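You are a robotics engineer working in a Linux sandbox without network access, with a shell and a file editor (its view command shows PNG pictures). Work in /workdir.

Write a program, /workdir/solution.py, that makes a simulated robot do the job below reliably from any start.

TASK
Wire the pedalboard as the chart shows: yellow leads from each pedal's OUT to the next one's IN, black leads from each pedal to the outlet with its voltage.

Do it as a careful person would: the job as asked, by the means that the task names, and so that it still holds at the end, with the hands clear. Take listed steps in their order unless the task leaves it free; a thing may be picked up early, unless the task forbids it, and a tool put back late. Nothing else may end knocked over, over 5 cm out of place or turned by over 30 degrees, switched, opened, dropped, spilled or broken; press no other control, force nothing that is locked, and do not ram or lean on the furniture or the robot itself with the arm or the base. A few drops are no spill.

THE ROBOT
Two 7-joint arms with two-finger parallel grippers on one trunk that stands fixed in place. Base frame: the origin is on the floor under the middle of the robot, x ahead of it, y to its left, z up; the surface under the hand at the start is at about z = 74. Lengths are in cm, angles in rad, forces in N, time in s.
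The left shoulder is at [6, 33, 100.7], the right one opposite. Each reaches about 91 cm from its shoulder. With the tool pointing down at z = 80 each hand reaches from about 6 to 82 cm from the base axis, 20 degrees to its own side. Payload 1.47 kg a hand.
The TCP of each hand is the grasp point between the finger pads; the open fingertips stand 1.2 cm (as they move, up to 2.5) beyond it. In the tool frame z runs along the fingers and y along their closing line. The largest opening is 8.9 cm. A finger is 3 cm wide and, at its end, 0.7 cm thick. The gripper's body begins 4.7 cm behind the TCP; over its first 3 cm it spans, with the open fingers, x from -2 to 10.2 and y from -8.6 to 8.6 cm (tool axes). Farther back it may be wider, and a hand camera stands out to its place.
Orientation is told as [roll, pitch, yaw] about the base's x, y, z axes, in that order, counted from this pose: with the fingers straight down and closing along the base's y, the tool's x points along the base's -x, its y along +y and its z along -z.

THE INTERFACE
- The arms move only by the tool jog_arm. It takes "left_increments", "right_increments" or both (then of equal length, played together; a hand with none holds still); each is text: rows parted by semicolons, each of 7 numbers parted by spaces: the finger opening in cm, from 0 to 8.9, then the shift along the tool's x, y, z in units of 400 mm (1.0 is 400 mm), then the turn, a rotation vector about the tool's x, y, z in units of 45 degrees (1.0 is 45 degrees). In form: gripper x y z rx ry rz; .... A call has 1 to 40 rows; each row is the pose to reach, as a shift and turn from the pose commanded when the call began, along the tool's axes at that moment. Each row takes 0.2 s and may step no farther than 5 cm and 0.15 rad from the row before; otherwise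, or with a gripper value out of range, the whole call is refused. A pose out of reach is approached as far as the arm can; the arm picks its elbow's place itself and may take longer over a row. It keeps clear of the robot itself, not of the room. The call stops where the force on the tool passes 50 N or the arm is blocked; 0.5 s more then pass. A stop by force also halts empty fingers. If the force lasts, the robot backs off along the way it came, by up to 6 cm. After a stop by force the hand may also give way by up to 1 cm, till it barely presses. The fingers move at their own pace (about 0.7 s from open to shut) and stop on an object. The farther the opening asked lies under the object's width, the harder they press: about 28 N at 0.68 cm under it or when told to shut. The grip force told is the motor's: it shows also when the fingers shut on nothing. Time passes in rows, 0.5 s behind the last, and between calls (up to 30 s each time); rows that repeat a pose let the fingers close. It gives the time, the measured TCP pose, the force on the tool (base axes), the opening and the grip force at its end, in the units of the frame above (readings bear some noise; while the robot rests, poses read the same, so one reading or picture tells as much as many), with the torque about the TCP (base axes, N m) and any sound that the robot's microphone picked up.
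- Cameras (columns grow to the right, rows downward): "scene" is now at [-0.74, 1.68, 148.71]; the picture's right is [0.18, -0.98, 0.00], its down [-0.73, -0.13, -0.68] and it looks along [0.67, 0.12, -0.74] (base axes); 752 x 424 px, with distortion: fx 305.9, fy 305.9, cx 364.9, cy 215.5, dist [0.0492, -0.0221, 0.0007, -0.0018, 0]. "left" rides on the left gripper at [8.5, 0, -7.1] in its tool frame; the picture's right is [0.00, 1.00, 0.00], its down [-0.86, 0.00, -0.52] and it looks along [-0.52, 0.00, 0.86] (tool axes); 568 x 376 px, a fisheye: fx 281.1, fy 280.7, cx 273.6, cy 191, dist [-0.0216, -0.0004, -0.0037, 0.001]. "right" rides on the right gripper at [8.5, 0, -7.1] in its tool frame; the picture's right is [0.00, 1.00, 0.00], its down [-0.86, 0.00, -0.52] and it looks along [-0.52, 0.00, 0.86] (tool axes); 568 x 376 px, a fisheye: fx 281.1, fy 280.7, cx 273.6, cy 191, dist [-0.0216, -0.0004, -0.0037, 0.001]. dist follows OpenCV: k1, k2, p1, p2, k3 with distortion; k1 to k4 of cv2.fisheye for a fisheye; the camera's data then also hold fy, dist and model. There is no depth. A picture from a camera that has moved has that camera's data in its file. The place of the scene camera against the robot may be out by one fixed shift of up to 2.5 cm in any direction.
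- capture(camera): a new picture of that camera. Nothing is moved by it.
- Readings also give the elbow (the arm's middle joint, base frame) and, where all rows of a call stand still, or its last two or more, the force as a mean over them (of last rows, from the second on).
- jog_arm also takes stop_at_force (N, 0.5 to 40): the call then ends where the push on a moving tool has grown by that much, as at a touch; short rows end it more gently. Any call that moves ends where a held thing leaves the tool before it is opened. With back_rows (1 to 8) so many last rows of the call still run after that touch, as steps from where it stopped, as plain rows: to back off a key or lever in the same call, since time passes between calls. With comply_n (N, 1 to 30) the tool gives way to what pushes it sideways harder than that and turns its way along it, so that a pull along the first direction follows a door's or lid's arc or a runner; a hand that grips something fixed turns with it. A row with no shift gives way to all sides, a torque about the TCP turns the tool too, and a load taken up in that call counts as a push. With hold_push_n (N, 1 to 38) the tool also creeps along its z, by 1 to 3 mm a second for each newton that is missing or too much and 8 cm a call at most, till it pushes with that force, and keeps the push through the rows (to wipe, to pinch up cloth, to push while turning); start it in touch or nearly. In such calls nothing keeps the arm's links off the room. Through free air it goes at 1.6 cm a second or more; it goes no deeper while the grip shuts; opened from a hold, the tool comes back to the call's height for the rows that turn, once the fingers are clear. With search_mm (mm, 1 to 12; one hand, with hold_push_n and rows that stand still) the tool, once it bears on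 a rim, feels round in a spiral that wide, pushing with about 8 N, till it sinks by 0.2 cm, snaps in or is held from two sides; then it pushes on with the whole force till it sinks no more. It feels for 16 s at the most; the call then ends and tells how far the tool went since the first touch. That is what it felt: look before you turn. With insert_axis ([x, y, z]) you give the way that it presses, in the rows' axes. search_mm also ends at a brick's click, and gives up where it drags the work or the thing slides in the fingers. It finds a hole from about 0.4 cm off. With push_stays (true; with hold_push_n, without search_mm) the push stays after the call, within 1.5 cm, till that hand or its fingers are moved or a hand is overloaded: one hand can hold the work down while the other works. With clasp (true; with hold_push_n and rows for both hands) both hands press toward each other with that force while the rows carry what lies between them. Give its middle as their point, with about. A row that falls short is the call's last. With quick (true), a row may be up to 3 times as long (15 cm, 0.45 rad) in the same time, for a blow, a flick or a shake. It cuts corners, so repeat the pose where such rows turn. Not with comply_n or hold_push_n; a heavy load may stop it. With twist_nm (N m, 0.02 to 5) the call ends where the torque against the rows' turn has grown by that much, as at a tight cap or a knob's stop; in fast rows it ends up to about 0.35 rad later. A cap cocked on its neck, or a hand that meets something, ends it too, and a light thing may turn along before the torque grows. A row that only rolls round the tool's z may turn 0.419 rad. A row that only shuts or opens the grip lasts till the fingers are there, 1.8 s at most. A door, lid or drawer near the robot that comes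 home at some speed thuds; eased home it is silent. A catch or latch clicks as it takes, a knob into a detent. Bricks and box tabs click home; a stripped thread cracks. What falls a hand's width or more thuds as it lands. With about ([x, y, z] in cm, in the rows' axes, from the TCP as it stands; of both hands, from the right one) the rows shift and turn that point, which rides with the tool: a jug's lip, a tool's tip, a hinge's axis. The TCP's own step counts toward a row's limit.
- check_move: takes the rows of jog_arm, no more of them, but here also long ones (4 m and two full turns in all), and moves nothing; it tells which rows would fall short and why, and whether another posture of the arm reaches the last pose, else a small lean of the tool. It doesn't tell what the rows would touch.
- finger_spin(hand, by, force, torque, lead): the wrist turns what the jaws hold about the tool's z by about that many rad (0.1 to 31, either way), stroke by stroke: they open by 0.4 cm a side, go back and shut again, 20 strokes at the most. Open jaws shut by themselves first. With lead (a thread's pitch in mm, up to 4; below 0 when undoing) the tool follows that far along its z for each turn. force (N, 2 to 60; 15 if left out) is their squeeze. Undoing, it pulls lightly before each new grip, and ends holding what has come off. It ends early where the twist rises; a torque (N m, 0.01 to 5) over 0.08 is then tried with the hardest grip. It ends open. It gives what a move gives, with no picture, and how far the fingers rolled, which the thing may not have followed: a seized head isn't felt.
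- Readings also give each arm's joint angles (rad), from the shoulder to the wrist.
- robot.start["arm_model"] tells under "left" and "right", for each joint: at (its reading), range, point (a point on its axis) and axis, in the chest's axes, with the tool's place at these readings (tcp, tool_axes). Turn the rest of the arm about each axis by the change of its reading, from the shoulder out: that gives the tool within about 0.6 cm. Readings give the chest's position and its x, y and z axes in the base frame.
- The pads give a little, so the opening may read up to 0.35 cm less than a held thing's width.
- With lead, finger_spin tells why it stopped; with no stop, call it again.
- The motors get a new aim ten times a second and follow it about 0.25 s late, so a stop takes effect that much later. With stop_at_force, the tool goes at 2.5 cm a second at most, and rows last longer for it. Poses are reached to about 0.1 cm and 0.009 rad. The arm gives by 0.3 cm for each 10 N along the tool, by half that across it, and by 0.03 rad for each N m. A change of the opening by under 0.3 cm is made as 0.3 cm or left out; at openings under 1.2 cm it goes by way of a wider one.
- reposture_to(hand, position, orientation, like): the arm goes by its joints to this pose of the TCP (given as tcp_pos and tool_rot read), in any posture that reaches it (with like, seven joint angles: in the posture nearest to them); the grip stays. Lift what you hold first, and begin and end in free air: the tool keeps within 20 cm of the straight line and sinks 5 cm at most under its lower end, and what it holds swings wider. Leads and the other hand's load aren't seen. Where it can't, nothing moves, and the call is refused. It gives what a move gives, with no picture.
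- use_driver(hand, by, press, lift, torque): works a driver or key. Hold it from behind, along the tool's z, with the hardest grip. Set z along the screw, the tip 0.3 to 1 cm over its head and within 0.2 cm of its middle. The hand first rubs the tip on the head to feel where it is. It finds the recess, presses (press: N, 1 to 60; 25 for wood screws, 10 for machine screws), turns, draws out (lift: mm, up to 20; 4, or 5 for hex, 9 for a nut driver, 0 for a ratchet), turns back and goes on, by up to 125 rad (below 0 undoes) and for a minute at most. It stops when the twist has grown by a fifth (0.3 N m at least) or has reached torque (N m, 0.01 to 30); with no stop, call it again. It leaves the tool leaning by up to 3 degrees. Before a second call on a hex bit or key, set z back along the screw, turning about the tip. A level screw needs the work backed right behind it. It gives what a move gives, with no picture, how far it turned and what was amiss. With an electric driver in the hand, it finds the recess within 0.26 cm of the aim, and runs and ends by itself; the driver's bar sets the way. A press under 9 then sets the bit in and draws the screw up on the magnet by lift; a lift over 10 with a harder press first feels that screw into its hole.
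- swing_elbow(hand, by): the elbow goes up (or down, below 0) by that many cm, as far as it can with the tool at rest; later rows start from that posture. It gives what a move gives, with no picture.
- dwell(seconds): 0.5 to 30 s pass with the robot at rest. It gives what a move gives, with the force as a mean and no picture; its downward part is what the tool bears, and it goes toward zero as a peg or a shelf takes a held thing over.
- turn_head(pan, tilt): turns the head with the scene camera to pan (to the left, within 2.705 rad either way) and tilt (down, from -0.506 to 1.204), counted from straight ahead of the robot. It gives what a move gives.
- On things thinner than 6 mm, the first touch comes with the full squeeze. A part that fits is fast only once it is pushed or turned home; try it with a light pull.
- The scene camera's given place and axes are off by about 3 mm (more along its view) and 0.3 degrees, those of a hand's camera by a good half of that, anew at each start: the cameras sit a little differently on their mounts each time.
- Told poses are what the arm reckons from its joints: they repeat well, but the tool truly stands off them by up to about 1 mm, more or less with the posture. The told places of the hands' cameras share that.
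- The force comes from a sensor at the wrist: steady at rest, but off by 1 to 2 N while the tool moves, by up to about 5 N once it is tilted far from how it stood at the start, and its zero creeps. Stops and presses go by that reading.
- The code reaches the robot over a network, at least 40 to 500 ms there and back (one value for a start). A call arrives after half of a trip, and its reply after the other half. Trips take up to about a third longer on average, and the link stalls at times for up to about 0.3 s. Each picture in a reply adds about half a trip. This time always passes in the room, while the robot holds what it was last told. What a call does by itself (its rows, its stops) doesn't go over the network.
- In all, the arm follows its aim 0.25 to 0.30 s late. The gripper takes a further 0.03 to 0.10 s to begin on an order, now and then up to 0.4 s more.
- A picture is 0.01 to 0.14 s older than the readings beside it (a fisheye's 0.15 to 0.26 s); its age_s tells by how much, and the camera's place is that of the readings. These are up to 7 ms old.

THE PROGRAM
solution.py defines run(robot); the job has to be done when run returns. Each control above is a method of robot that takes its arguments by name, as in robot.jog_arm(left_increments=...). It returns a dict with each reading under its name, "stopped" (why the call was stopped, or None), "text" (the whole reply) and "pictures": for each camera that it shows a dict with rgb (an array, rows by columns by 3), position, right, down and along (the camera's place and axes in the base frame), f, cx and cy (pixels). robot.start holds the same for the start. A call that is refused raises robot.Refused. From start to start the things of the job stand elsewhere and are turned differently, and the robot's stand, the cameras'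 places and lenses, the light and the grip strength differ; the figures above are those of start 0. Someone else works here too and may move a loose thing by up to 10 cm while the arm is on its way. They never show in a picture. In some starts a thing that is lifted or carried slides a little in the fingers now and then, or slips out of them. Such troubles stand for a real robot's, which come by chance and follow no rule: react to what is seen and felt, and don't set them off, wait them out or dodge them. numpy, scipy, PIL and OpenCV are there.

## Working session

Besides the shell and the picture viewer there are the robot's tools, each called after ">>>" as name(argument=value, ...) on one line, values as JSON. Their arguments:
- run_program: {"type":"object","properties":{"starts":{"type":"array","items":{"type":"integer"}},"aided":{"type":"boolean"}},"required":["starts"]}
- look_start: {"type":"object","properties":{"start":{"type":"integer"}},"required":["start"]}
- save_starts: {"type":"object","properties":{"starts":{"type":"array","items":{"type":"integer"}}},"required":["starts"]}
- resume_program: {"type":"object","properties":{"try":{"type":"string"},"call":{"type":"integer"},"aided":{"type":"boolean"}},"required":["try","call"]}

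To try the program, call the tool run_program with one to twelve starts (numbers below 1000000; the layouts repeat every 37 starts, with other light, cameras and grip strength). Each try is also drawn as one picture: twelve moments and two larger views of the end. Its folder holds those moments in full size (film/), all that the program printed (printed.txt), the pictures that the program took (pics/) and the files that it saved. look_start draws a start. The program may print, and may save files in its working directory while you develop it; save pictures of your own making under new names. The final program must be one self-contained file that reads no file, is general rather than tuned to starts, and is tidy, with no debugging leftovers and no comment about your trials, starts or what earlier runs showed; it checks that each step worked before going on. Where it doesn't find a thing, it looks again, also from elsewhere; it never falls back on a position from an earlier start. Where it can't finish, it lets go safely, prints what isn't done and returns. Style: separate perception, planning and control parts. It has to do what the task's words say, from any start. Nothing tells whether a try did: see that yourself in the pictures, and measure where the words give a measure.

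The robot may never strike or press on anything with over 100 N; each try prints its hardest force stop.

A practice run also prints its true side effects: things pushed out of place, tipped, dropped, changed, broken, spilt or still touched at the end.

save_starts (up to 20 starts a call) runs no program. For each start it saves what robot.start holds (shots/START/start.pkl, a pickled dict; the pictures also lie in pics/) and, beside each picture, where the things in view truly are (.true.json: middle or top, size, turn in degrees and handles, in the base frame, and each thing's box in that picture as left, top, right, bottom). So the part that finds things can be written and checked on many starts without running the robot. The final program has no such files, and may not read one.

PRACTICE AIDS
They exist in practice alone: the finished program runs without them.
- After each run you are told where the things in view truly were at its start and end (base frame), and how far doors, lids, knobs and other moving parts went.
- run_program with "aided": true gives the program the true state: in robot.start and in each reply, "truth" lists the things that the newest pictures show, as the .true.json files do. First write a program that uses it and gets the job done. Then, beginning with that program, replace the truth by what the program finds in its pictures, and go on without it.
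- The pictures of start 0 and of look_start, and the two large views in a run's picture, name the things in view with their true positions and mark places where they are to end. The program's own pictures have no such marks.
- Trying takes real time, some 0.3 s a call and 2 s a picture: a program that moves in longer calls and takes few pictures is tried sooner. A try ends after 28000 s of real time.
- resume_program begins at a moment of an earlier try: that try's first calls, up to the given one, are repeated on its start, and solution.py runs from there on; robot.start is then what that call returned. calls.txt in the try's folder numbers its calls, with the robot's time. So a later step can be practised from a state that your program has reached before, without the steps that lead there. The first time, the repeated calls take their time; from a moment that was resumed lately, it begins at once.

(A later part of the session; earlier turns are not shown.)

View /workdir/v/b.png

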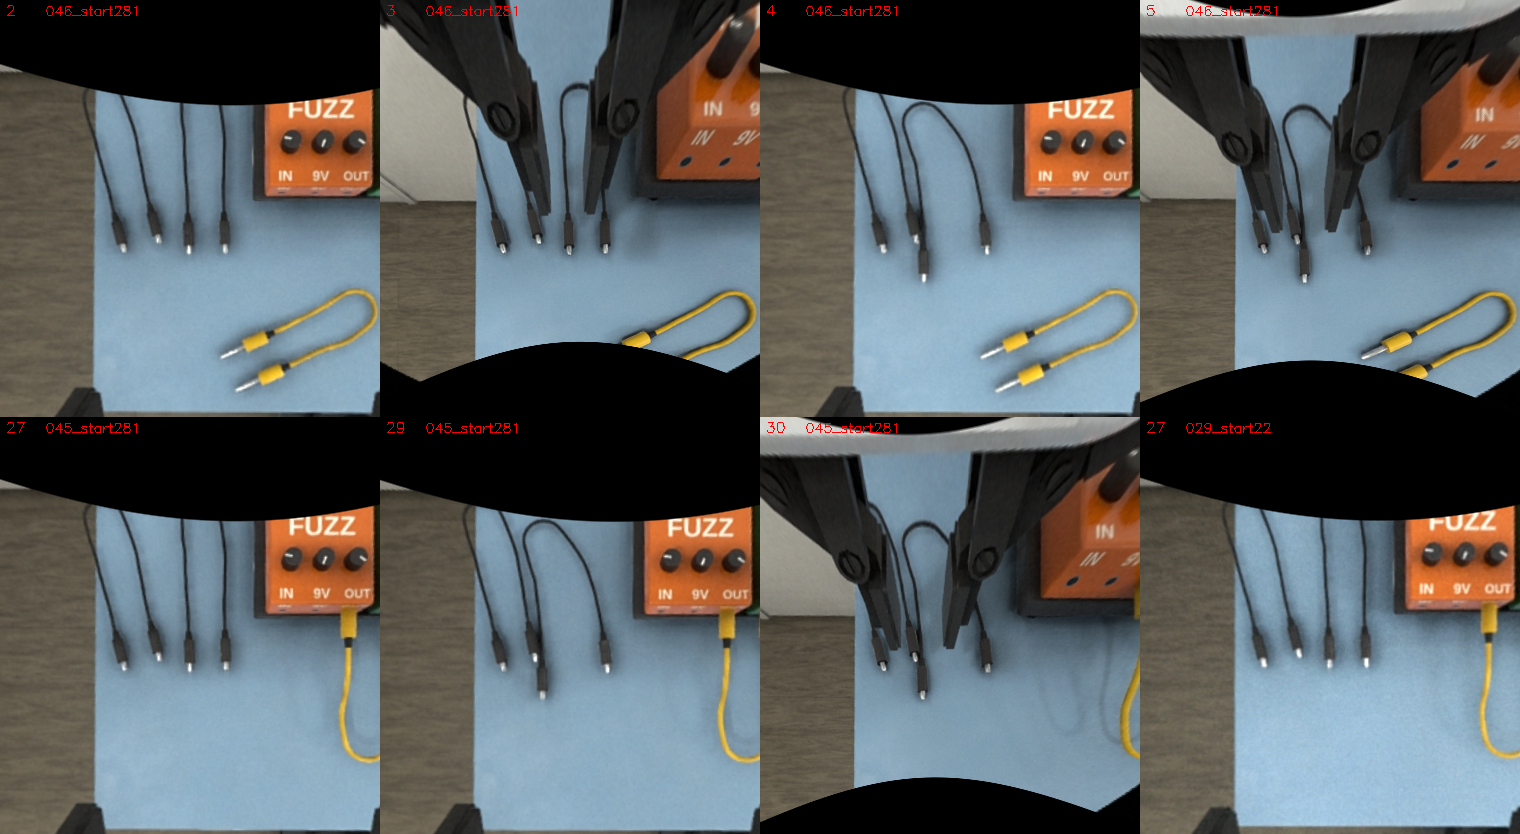

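View /workdir/v/a.png

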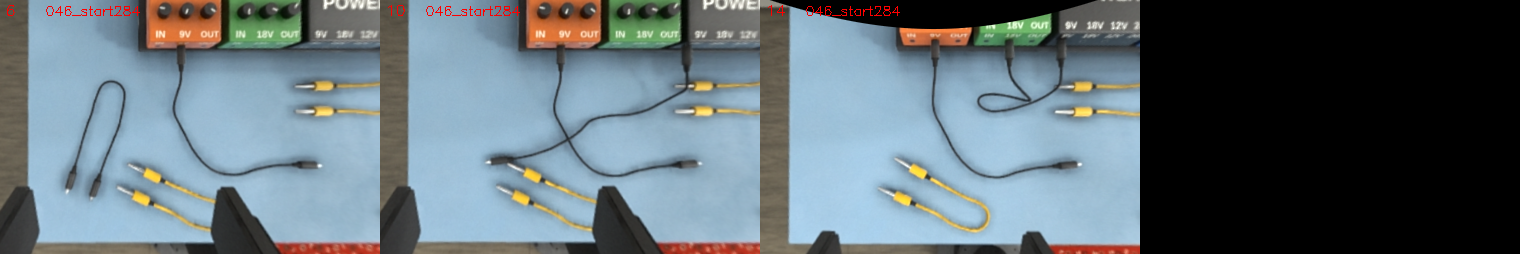

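```bash
cd /workdir && wc -l src/*.py && cat src/50_job.py
```

```text
  176 src/00_head.py
  161 src/10_view.py
  221 src/20_table.py
   70 src/25_hand.py
  438 src/30_plan.py
  204 src/40_control.py
  605 src/50_job.py
 1875 total
# --------------------------------------------------------------------- the job

FIRM_PUSHES, LIGHT_PUSHES = (36.0, 42.0, 46.0), (28.0,)


class Job:
    """Wires the chart lead by lead: one hand takes a plug to its socket while the other holds the board down."""
    ROUNDS, TRIES = 3, 16

    def __init__(self, robot):
        self.sounds = set()
        self.arms = {hand: Arm(robot, hand, self.sounds) for hand in HANDS}
        self.parked = set()
        self.board = self.table = None
        self.order = {link: link.place for link in CHART}
        self.taken, self.snapped = set(), set()
        self.bystanders = {link: [] for link in CHART}
        self.mate_sides = {}
        self.misses, self.tugs, self.landings = [], [], []

    # ---- moving about

    def go(self, arm, pose):
        """Bring this empty hand to a pose above the table, with the other one out of the way."""
        self.park(self.other(arm))
        self.parked.discard(arm.hand)
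        arm.withdraw()
        above = within_reach(arm.shoulder, pose.risen(max(pose.at[2] - TABLE_Z, TRAVEL_RISE)))
        return arm.travel(above)

    def park(self, arm):
        if arm.hand not in self.parked:
            arm.withdraw()
            arm.travel(Pose(arm.shoulder + [30.0, 19.0 * arm.side, 3.0], 0.5 * arm.side, 0.2))
            self.parked.add(arm.hand)

    def other(self, arm):
        return self.arms[HANDS[1 - HANDS.index(arm.hand)]]

    def nearest_arm(self, point):
        return min(self.arms.values(), key=lambda arm: np.linalg.norm(point - arm.shoulder))

    # ---- looking

    def look_from(self, pose):
        """The nearer arm, and its view from this pose."""
        arm = self.nearest_arm(pose.at)
        self.go(arm, pose)
        pose = within_reach(arm.shoulder, pose)
        if arm.opening < WIDE or not arm.is_at(pose):
            arm.move(pose, pose, opening=WIDE)
        return arm, arm.look()

    def find_board(self):
        looks = []
        for x, y in ((52, 30), (52, -15), (62, 8), (42, 8), (60, 45), (60, -35)):
            looks.append(self.look_from(Pose(np.array([x, y, TABLE_Z + 26.0]), 0.0, 0.55)))
            rough = spot_board([view for _, view in looks]) if len(looks) > 1 else None
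            if rough and any([self.track_board(*look, guess=rough, within=3.0) for look in looks]):
                return True
        return False

    def track_board(self, arm, view, guess=None, within=1.3):
        """Take the board's pose from this arm's view, if it shows it this near to where it was thought to be."""
        guess = guess or self.board
        fit, v = fit_board(view, guess), guess.local(view.position)[1]
        if not fit or np.linalg.norm(fit[0].point(0, v) - guess.point(0, v)) > within:
            log('BOARD None', fit)  #DEV
            return False
        log('BOARD', np.array([fit[0].x, fit[0].y, 100 * fit[0].heading]), fit[1])  #DEV
        self.board = fit[0]
        arm.setbacks.append(fit[1])
        return True

    def survey(self, kind, u, v):
        """A map of the table for this kind of lead from above this place; a board that has moved is found anew."""
        _, view = self.look_from(Pose(self.board.point(u, v, 25.5), self.board.heading, 0.33))
        if shows_moved(view, self.board):
            log('MOVED')  #DEV
            self.find_board()
        self.table = TableMap(view, self.board)
        for link in self.finished(kind):
            self.table.mark_finished(link)
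        return self.table

    def finished(self, kind):
        return [link for link in CHART if link.kind is kind and self.taken >= set(link.sockets)]

    def loose_plugs(self, table, kind):
        """The plugs in the view that are not the seated ones."""
        seated = table.view.flatten(np.reshape([table.board.point(u, SOCKETS[socket], SOCKET_RISE)
                                                for socket in self.taken for u in (-1.3, -2.6)], (-1, 3)), table.Z)
        return [plug for plug in table.plugs(kind)
                if np.all(np.linalg.norm(seated - plug.middle, axis=1) > (1.2 if plug.score > 0.85 else 2.0))]

    def best_grasp(self, table, plug, socket):
        grasps = [plan_grasp(table, plug, socket, arm, self.taken) for arm in self.arms.values()]
        grasps = [grasp for grasp in grasps if grasp]
        for grasp in grasps:
            grasp.cost += 0.004 * np.linalg.norm(plug.middle - self.arms[grasp.hand].shoulder) + self.missed(plug)
        return min(grasps, key=lambda grasp: grasp.cost, default=None)

    def missed(self, plug):
        return sum(plug.is_like(miss) for miss in self.misses)

    # ---- one lead

    def wire(self, link):
        """Seat both ends of one lead; a lead whose second end keeps failing is drawn out and begun anew."""
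        failures = searches = 0
        for _ in range(self.TRIES):
            if 'pop' in self.sounds:
                self.secure(link)
            empty = [socket for socket in link.sockets if socket not in self.taken]
            log('LINK', link.sockets, 'attempt', _, 'empty', empty); log_state(self)  #DEV
            if not empty or searches == 2:
                return
            anchor = next(iter(set(link.sockets) - set(empty)), None)
            if not anchor:
                searches += not self.first_end(link)
            elif failures < 7:
                failures += 1 if self.second_end(link, anchor, empty[0]) else 2
            else:
                failures = 0
                self.begin_anew(link.kind, anchor, anchor)

    def first_end(self, link):
        """Work toward seating one plug of a loose lead of the right kind; False if none is to be seen."""
        place, side, tables = self.order[link], np.sign(link.place) or 1, []
        spots = [(-21, place), (-21, place + 16), (-21, place - 16)] if link.kind is PATCH else [(-13, place)]
        for u, v in spots + [(-4, 35 * side), (-22, 26 * side), (-20, 0), (-13, -30 * side), (-4, -35 * side)]:
            table = self.survey(link.kind, u, v)
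            tables.append(table)
            plugs = [plug for plug in self.loose_plugs(table, link.kind) if plug.score > 0.65]
            if self.part_mixed_leads(table, link, plugs):
                return True
            choices = [self.rate_first(table, link, plug, plugs) for plug in plugs if plug.range < 48]
            choices = sorted(filter(None, choices), key=lambda choice: choice[0])
            if choices:
                break
        else:
            if any(self.fetch_stray(table, link.kind) for table in tables):
                return True
            self.find_board()
            return False
        _, plug, twin, grasp, hoist = choices[0]
        log('FIRST', len(plugs), np.array(table.board.local(plug.middle)), plug.heading, 'twin', twin and np.array(table.board.local(twin.middle)), 'cost', choices[0][0], grasp and (grasp.hand, grasp.socket, grasp.crowding, grasp.direct), [round(float(c[0]), 1) for c in choices])  #DEV
        self.bystanders[link] = [other for other in plugs if other not in (plug, twin)]
        if not grasp or self.missed(plug) > 1:
            path, _ = table.follow(link.kind, plug.tail, plug.heading + np.pi)
            cord = Cord(link.kind, path, STUB + 0.5 * np.arange(len(path)), plug)
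            self.misses.append(plug)
            if self.tug(table, cord, shifted_lays(table, cord)) or not grasp:
                return True
        self.place(grasp, None, hoist, plan_draw(table, plug))
        return True

    def part_mixed_leads(self, table, link, plugs):
        """If a finished link shows to be made of two leads, move one of them over to this link; else give False."""
        for other in self.finished(link.kind):
            if is_mixed_up(table, other, plugs):
                log('MIXED', other.sockets)  #DEV
                wrong, self.bystanders[link] = other.sockets[1], plugs
                self.begin_anew(link.kind, wrong, min(link.sockets, key=lambda s: abs(SOCKETS[s] - SOCKETS[wrong])))
                return True
        return False

    def fetch_stray(self, table, kind):
        """Drag a lead whose plugs are hidden onto bare table, by either end in turn; False if this view shows none."""
        path = find_stray(table, kind)
        if path is None:
            return False
        cord = Cord(kind, path[::(-1) ** len(self.tugs)], 2 * STUB + 0.5 * np.arange(len(path)))
        return self.tug(table, cord, trailed_lays(cord))

    def rate_first(self, table, link, plug, plugs):
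        """The cost of beginning the link with this plug; with it the plug, its twin, the grasp and whether to hoist.

        Of the power leads, the one nearest the board goes first, before finished cords cover it. Of two that are
        hooked into each other, the one whose bend is caught goes first, hoisted by its free leg.
        A lead lies in a U. If the turn to its socket opens the U, the twin stays on the bare table;
        if it closes it, the twin swings round toward the board. Near the board, it may end under a seated plug.
        """
        twin = find_twin(table, plug, plugs)
        unfinished = any(len(self.taken & set(other.sockets)) == 1 for other in CHART if other.kind is link.kind)
        if unfinished and not twin:
            return None
        twin_side = np.sign((twin.middle - plug.middle) @ ahead(plug.heading + np.pi / 2)) if twin else 0.0
        socket = link.sockets[1] if link.kind is PATCH and twin_side > 0 else link.sockets[0]
        grasp = self.best_grasp(table, plug, socket)
        ends = [plug, twin] if twin else [plug]
        hoist = not twin or runs_under_board(table, ends)
        u, v = table.board.local(np.mean([end.middle for end in ends], axis=0))
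        if link.kind is PATCH:
            covered = any(abs(SOCKETS[socket] + 11 * twin_side - SOCKETS[other]) < 3 for other in self.taken)
            cost = 0.3 * abs(v - self.order[link]) + 1.0 * hoist + 4.0 * covered * ramp(u, -15, -12.5)
        else:
            others = [other for other in plugs if other not in ends and other.score > 0.75]
            crossed = np.concatenate([crossings(end, others) for end in ends])
            hoist |= u > -6 or np.linalg.norm(plug.middle - table.board.socket(socket)) < 20 or crossed.size > 0
            cost = 0.2 * abs(v) + 6.0 * ramp(-v * np.sign(link.place), 0, 15)
            cost += 6.0 * np.any(crossed < -3) + 1.5 * (crossings(plug, others).size > 0)
        cost += 2.0 * (not twin) + 3.0 * ramp(plug.score, 0.85, 0.65)
        if grasp:
            closing = ramp(twin_side * (table.board.heading - grasp.pose.heading), 0.3, 1.2)
            cost += grasp.cost + 2.0 * closing * (not hoist)
        else:
            pinches = [tug for arm in self.arms.values() for tug in plug_pinches(table, plug, arm, self.taken)]
            cost += min([8.0] + [tug.cost for tug in pinches]) + (3.0 if link.kind is PATCH else 0.4)
            cost += self.missed(plug)
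        return cost, plug, twin, grasp, hoist

    def second_end(self, link, anchor, socket):
        """Work toward seating the other plug of the lead in the anchor socket; False if there is no way to."""
        table, path, plug = self.find_mate(link, anchor)
        kind, tail = link.kind, table.board.tail(anchor)
        grasp = plug and self.best_grasp(table, plug, socket)
        log('  grasp', grasp and (grasp.hand, grasp.crowding, grasp.direct, grasp.cost))  #DEV
        if not grasp or self.missed(plug) > (grasp.crowding < 2 * CROWDED):
            arcs = np.linspace(0, kind.cord, len(path)) if plug else 0.5 * np.arange(len(path))
            cord = Cord(kind, path, kind.cord + STUB - arcs, plug, tail)
            overhangs = not plug and not is_on_top(table, path[-1] + 2 * (path[-1] - path[-2]))
            if overhangs and self.tug(table, cord, trailed_lays(cord)):
                return True
            if self.tug(table, cord, swung_lays(table.board, cord)):
                return True
        if grasp:
            self.place(grasp, tail, False)
        return bool(grasp)

    def find_mate(self, link, anchor):
        """Look for the other end of the seated lead: gives a view, the cord's path in it, and the plug or None."""
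        kind, v, guesses, sightings = link.kind, SOCKETS[anchor], [], {}
        side = self.mate_sides.get(anchor, np.sign(v))
        for u, shift in ((-20, 3 if kind is PATCH else 11), (-12, 16), (-23, -10), (-26, 8)):
            table = self.survey(kind, u, v + side * shift)
            plugs = self.loose_plugs(table, kind)
            doubt, path, plug = rate_mates(table, kind, anchor, plugs, self.bystanders[link], sightings)
            guesses.append((doubt, table, path, plug))
            if doubt <= 0:
                break
        if min(guess[0] for guess in guesses) > 36:
            self.find_board()
        return min(guesses, key=lambda guess: guess[0])[1:]

    # ---- one plug

    def place(self, grasp, tether, hoist, draw=0.0):
        """Pick the plug up and seat it; tether is where its cord's other end is fast, if it is."""
        arm = self.arms[grasp.hand]
        held = self.pick(arm, grasp)
        if not held:
            self.misses.append(grasp.plug)
            arm.withdraw()
            return
        self.lift(arm, held, draw)
        if grasp.direct:
            self.deliver(arm, held, grasp.socket, tether, hoist)
        else:
            self.set_down(arm, held, grasp.socket, tether)

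    def deliver(self, arm, held, socket, tether, hoist):
        """Take the held plug to its socket and seat it; else lay it down and see whether the board has moved."""
        if self.carry(arm, held, socket, tether, hoist):
            view = arm.look()
            seen = self.check_hold(arm, held, view)
            if not seen:
                arm.let_go(held.kind)
                return
            if self.track_board(arm, view) and self.insert(arm, with_droop(view, seen), socket):
                return
        self.set_down(arm, held, socket, tether)
        self.find_board()

    def pick(self, arm, grasp):
        """Look again from just above the plug, then take it; gives the hold, or None."""
        self.go(arm, grasp.pose)
        if not arm.move(grasp.pose.risen(HOVER_RISE), opening=2.8):
            return None
        table = TableMap(arm.look(), self.board)
        plug = table.find_again(grasp.plug)
        close = plug and plan_grasp(table, plug, grasp.socket, arm, self.taken)
        log('HOVER', [] if not plug else (plug.shoulder - grasp.plug.shoulder, round(plug.heading - grasp.plug.heading, 2), round(plug.score, 2)), close and (close.crowding, close.opening, close.pose.tilt))  #DEV
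        if not close:
            return None
        run, crowding = plan_run_in(table, close, arm, self.taken)
        if not self.missed(grasp.plug) and (crowding > CROWDED or shows_moved(table.view, self.board)):
< truncated lines 297-313 >
...and measure_held(view, held)
        log('HOLD', arm.gap, held.shoulder, np.array(seen))  #DEV
        if not seen:
            return None
        arm.sightings.append(held.shoulder[1] + seen[1])
        shoulder = held.shoulder + seen[0] * held.way
        shoulder[1] = arm.camera_bias
        return Held(held.kind, shoulder, held.tilt)

    def lift(self, arm, held, draw):
        """Draw the held plug so far pin first and raise it; if its pin is under something, back it out instead."""
        start = arm.pose.moved(0.3 * UP)
        tip = start.at + start.axes @ (held.shoulder + held.kind.pin * held.way)
        for shift in (draw if self.board.distance(tip) > 1.0 else -BACK_OUT, -BACK_OUT):
            low = start.moved(shift * ahead(start.heading))
            if shift and is_free(low, arm.gap, self.board, arm, self.taken):
                log('SLIDE', shift)  #DEV
                arm.move(start, low, step=0.5, stop_at_force=8.0)
            if arm.move(arm.pose.risen(CARRY_RISE + 1.5), step=0.5, stop_at_force=5.0):
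                break

    def carry(self, arm, held, socket, tether, hoist):
        """Take the held plug to just before and above its socket, ready to stop if the cord snags."""
        board, start = self.board, arm.pose
        u, goal = board.local(start.at)[0], SOCKETS[socket]
        before = held.pose_for(board.point(-held.kind.pin - 2.6, goal, CARRY_RISE), board.heading)
        log('CARRY hoist', hoist)  #DEV
        if hoist:
            return self.hoist(arm, held.kind) and self.lay_out(arm, held.kind, socket, before)
        path = [start.risen(before.at[2] - TABLE_Z)]
        if u > -7:
            path.append(path[0].moved(-(u + 8) * ahead(board.heading)))
        if tether is None:
            path.append(held.pose_for(board.point(-11, goal, CARRY_RISE), board.heading))
        return arm.move(*path, before, step=0.5, stop_at_force=5.0 if tether is not None else 8.0)

    def hoist(self, arm, kind):
        """Lift the held lead until it hangs free, hauling it this way and that if it catches; False if it stays so."""
        lift = plan_lift(self.board, kind, arm.shoulder, arm.pose)
        arm.move(*lift, step=0.5, stop_at_force=4.0)
        for haul in plan_hauls(self.board, kind, arm.shoulder, lift[0]):
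            if not arm.stopped:
                break
            log('HAUL')  #DEV
            arm.move(*haul, step=0.5, stop_at_force=8.0)
            if not arm.stopped:
                arm.move(replace(lift[-1], heading=self.board.heading), step=0.5, stop_at_force=6.0)
        return not arm.stopped

    def lay_out(self, arm, kind, socket, before):
        """Bring the hanging lead down to this pose, leaving its other plug on bare table."""
        landing = plan_landing(self.table, kind, socket, arm.shoulder, self.landings)
        log('LANDING', np.array(self.board.local(landing)))  #DEV
        self.landings.append(landing)
        self.mate_sides[socket] = np.sign(self.board.local(landing)[1] - SOCKETS[socket])
        over, *arc = laying_arc(kind, arm.shoulder, landing, before)
        arm.move(over, over, over, over, step=0.5, stop_at_force=8.0)
        return arm.move(*arc, step=0.5, stop_at_force=8.0)

    def insert(self, arm, held, socket):
        """Seat the held plug while the other hand holds the board down; False if it is still in the fingers."""
        self.sounds.discard('snap')
        entered = self.steady(self.other(arm), socket) and self.enter(arm, held, socket)
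        if entered:
            self.taken.add(socket)
            self.seat(arm, held, socket, FIRM_PUSHES)
            arm.let_go(held.kind)
        self.park(self.other(arm))
        return entered

    def steady(self, helper, socket):
        self.parked.discard(helper.hand)
        for pose in plan_steadying(self.board, socket, helper.shoulder)[:2]:
            log('STEADY', np.array(self.board.local(pose.at)), pose.heading, pose.tilt)  #DEV
            helper.withdraw()
            helper.travel(within_reach(helper.shoulder, pose.risen(TRAVEL_RISE)))
            if helper.touch_down(pose):
                return True
        return False

    def push(self, arm, home, kind, force):
        """Push the plug toward home with the board held down, unless it has snapped in already."""
        helper = self.other(arm)
        if 'snap' not in self.sounds:
            helper.press_down(-ahead(home.heading))
            arm.push_home(home, kind.pin, force)
            helper.relax()
        log('INSERT', self.sounds, 'off', arm.pose.at - home.at, 'tilt', arm.pose.tilt - home.tilt, 'yaw', arm.pose.heading - home.heading)  #DEV

    def enter(self, arm, held, socket):
        """Push the pin into the socket, feeling round for its mouth if need be; else come away and give False."""
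        board, pin = self.board, held.kind.pin
        inward, home = ahead(board.heading), held.pose_for(board.socket(socket), board.heading)
        near = home.moved(-(pin + 0.6) * inward)
        arm.move(near.risen(arm.pose.at[2] - TABLE_Z), step=2.0)
        for search in (0, 4, 8):
            arm.move(near, step=0.5, stop_at_force=8.0)
            if not arm.is_at(near):
                break
            arm.settle(near)
            arm.move(home.moved(-0.4 * pin * inward), step=0.2, stop_at_force=7.0)
            if search:
                arm.jog([arm.pose] * 3, hold_push_n=9, search_mm=search, insert_axis=held.way.tolist(),
                        about=(held.shoulder + pin * held.way).tolist())
                if np.linalg.norm(np.cross(arm.pose.at - home.at, inward)) > 0.1 * search + 0.5:
                    break
            self.push(arm, home, held.kind, 32.0)
            if 'snap' in self.sounds or (home.at - arm.pose.at) @ inward < pin - 0.35:
                return True
            arm.move(arm.pose.moved(-0.8 * inward), step=0.5)
        clear = arm.pose.moved(((near.at - arm.pose.at) @ inward - 0.8) * inward)
        arm.move(clear, clear.moved(4.0 * UP), step=1.5)
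        return False

    def seat(self, arm, held, socket, forces):
        """Until the entered plug has snapped in, look again, grip it anew and push with the next of these forces."""
        kind, helper = held.kind, self.other(arm)
        held = hold_for(kind, min(held.tilt, 0.25), GRIP_BACK - 0.2, arm.camera_bias)
        for force in forces:
            if 'snap' in self.sounds:
                break
            arm.grip(2 * kind.radius + 0.7)
            if not self.track_board(arm, arm.look(), within=3.0):
                self.track_board(helper, helper.look(), within=3.0)
            home = held.pose_for(self.board.socket(socket), self.board.heading)
            arm.move(home.moved(-0.6 * ahead(home.heading)), step=1.0)
            arm.rest = arm.read('force')
            arm.grip(0.0)
            if arm.gap < kind.radius:
                self.taken.discard(socket)
                return
            self.push(arm, home, kind, force)
        if 'snap' in self.sounds:
            self.snapped.add(socket)

    def set_down(self, arm, held, socket, tether):
        """Lay the held plug on bare table, where a hand that reaches its socket can take it anew."""
        board = self.board
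        shoulders = [arm.shoulder, self.nearest_arm(board.socket(socket)).shoulder]
        spot = plan_set_down(self.table, arm.pose.at, shoulders, tether is not None and (tether, held.kind.cord - 7))
        log('SETDOWN', np.array(board.local(spot)))  #DEV
        pose = held.pose_for(spot + 1.3 * ahead(board.heading) + held.kind.radius * UP, board.heading)
        height = CARRY_RISE + FINGER_REACH
        arm.move(arm.pose.risen(height), pose.risen(height), step=0.5, stop_at_force=8.0)
        arm.lower(arm.pose.risen(pose.at[2] - TABLE_Z + 0.1), 5.0)
        arm.let_go(held.kind)

    def tug(self, table, cord, lays):
        """Bring a plug that can't be taken where it lies onto bare table; False if there is no way."""
        def cost(tug):
            return tug.cost + sum(1.5 * (np.linalg.norm(tug.pinch.at - old.pinch.at) < 2.5)
                                  + 1.5 * (np.linalg.norm(tug.goal.at - old.goal.at) < 4.0) for old in self.tugs)

        tug = min((tug for arm in self.arms.values() for tug in plan_tugs(table, cord, lays, arm, self.taken)),
                  key=cost, default=None)
        log('TUG', tug and (tug.hand, np.array(table.board.local(tug.pinch.at)), np.array(table.board.local(tug.goal.at)), tug.pinch.heading, tug.goal.heading, tug.cost, tug.pinch.tilt, 'PLUG' * bool(tug.plug)))  #DEV
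        if not tug:
            return False
        self.tugs.append(tug)
        arm = self.arms[tug.hand]
        self.go(arm, tug.pinch)
        pinch = self.line_up(arm, cord.kind, tug)
        if pinch and arm.lower(pinch.moved(-0.15 * UP), 3.0) < 1.5:
            arm.grip(0.0)
            arm.drag(arm.pose.risen(4.5), tug.goal.risen(4.5), tug.goal.moved(0.4 * UP))
        arm.withdraw()
        return True

    def line_up(self, arm, kind, tug):
        """Move in above the plug or the cord, which may arch over the table; gives the pinch on it, or None."""
        pinch = tug.pinch
        for _ in range(3):
            arm.move(pinch.risen(HOVER_RISE), opening=tug.opening)
            table = TableMap(arm.look(), self.board)
            if tug.plug:
                seen = table.find_again(tug.plug)
                log('  SHIFT', seen and seen.middle - tug.plug.middle)  #DEV
                return seen and pinch.moved(seen.middle - tug.plug.middle)
            shift = table.cord_beside(kind, pinch.risen(kind.cord_radius).at, pinch.heading)
            log('  SHIFT', shift)  #DEV
            if shift is None:
                return None
            pinch = pinch.moved(shift)
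            if np.linalg.norm(shift) < 0.8:
                return None if hits_board(pinch, tug.opening, self.board, self.taken) else pinch
        return None

    # ---- seated plugs

    def reach_for(self, socket, kind):
        """Bring open fingers round the plug in this socket, and the other hand onto the board; gives arm and hold."""
        arm = self.nearest_arm(self.board.socket(socket))
        held = hold_for(kind, 0.1, GRIP_BACK, arm.camera_bias)
        above = held.pose_for(self.board.point(-4.0, SOCKETS[socket], CARRY_RISE + 2.0), self.board.heading)
        self.go(arm, above)
        arm.move(above, opening=2 * kind.radius + 0.9)
        if not self.track_board(arm, arm.look()):
            self.find_board()
        elif self.steady(self.other(arm), socket):
            pose = held.pose_for(self.board.point(-0.2, SOCKETS[socket], SOCKET_RISE), self.board.heading)
            arm.move(pose.risen(arm.pose.at[2] - TABLE_Z))
            if arm.lower(pose) < 0.3:
                return arm, held
        return arm, None

    def reseat(self, socket, kind, forces):
        """Feel for the plug in this socket and push it home again; False if the fingers don't get there."""
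        self.sounds.discard('snap')
        arm, held = self.reach_for(socket, kind)
        if held:
            self.seat(arm, held, socket, forces)
        arm.let_go(kind)
        return bool(held)

    def secure(self, link):
        """After a plug was heard to come loose: see which are left, and push those of this lead home again."""
        self.sounds.clear()
        self.inspect()
        for socket in sorted(self.taken & set(link.sockets)):
            self.reseat(socket, link.kind, FIRM_PUSHES)

    def begin_anew(self, kind, anchor, socket):
        """Draw the plug out of the anchor socket, lift its lead free of whatever holds it, and seat it in this one."""
        self.find_board()
        arm, held = self.reach_for(anchor, kind)
        helper, inward = self.other(arm), ahead(self.board.heading)
        log('ANEW', anchor, bool(held))  #DEV
        drawn = None
        if held:
            arm.grip(0.0)
            helper.press_down(inward)
            arm.move(arm.pose.moved(-(kind.pin + 2.0) * inward), step=0.4)
            helper.relax()
            drawn = self.check_hold(arm, held, arm.look())
            self.sounds.discard('snap')
        if drawn:
            self.sounds.clear()
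            self.taken.discard(anchor)
            self.snapped.discard(anchor)
            self.park(helper)
            self.deliver(arm, drawn, socket, None, True)
            return
        if held and 'pop' not in self.sounds and self.steady(helper, anchor):
            self.seat(arm, held, anchor, LIGHT_PUSHES)
        arm.let_go(kind)

    # ---- the whole board

    def inspect(self):
        """Look down on the row of plugs, and strike off those that neither two views nor the fingers find."""
        for place in (17.0, 0.0, -17.0):
            missing = [(socket, link.kind) for link in CHART for socket in link.sockets
                       if socket in self.taken and abs(SOCKETS[socket] - place) < 8.5]
            for u, rise in ((-6.5, 16.0), (-4.0, 20.0)):
                if missing:
                    arm, view = self.look_from(Pose(self.board.point(u, place, rise), self.board.heading, 0.55))
                    if not self.track_board(arm, view):
                        self.find_board()
                    missing = [plug for plug in missing if not shows_seated(view, self.board, *plug)]
                    log('NOT SEATED', missing) if missing else 0  #DEV
            for socket, kind in missing:
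                if not self.reseat(socket, kind, LIGHT_PUSHES):
                    self.taken.discard(socket)

    def left_over(self):
        return [link for link in self.order if not self.taken >= set(link.sockets)]

    def choose_order(self):
        plugs = self.loose_plugs(self.survey(PATCH, -21, 4), PATCH)
        self.order = plan_order(self.board, [plug for plug in plugs if plug.score > 0.65])
        log('ORDER', len(plugs), [(l.sockets[0], round(float(v))) for l, v in self.order.items()][:3])  #DEV

    def wire_all(self):
        for _ in range(self.ROUNDS):
            for link in self.left_over():
                self.wire(link)
            self.inspect()
            if not self.left_over():
                break
        log('END'); [self.survey(None, -17, v) for v in (12, -12)]  #DEV

    def finish(self):
        """Take the hands away, and tell what is not done."""
        for arm in self.arms.values():
            self.park(arm)
        for link in self.left_over():
            print(f'Not done: the {link.kind.name} lead from {link.sockets[0]} to {link.sockets[1]}.')
        for socket in sorted(self.taken - self.snapped):
            print(f'The plug in {socket} was not heard to snap home.')


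def run(robot):
    job = Job(robot)
    try:
        if job.find_board():
            job.choose_order()
            job.wire_all()
        else:
            print('The pedalboard was not found.')
    except robot.Refused as refusal:
        print(f'Stopped at a refused call: {refusal}')
    job.finish()
```

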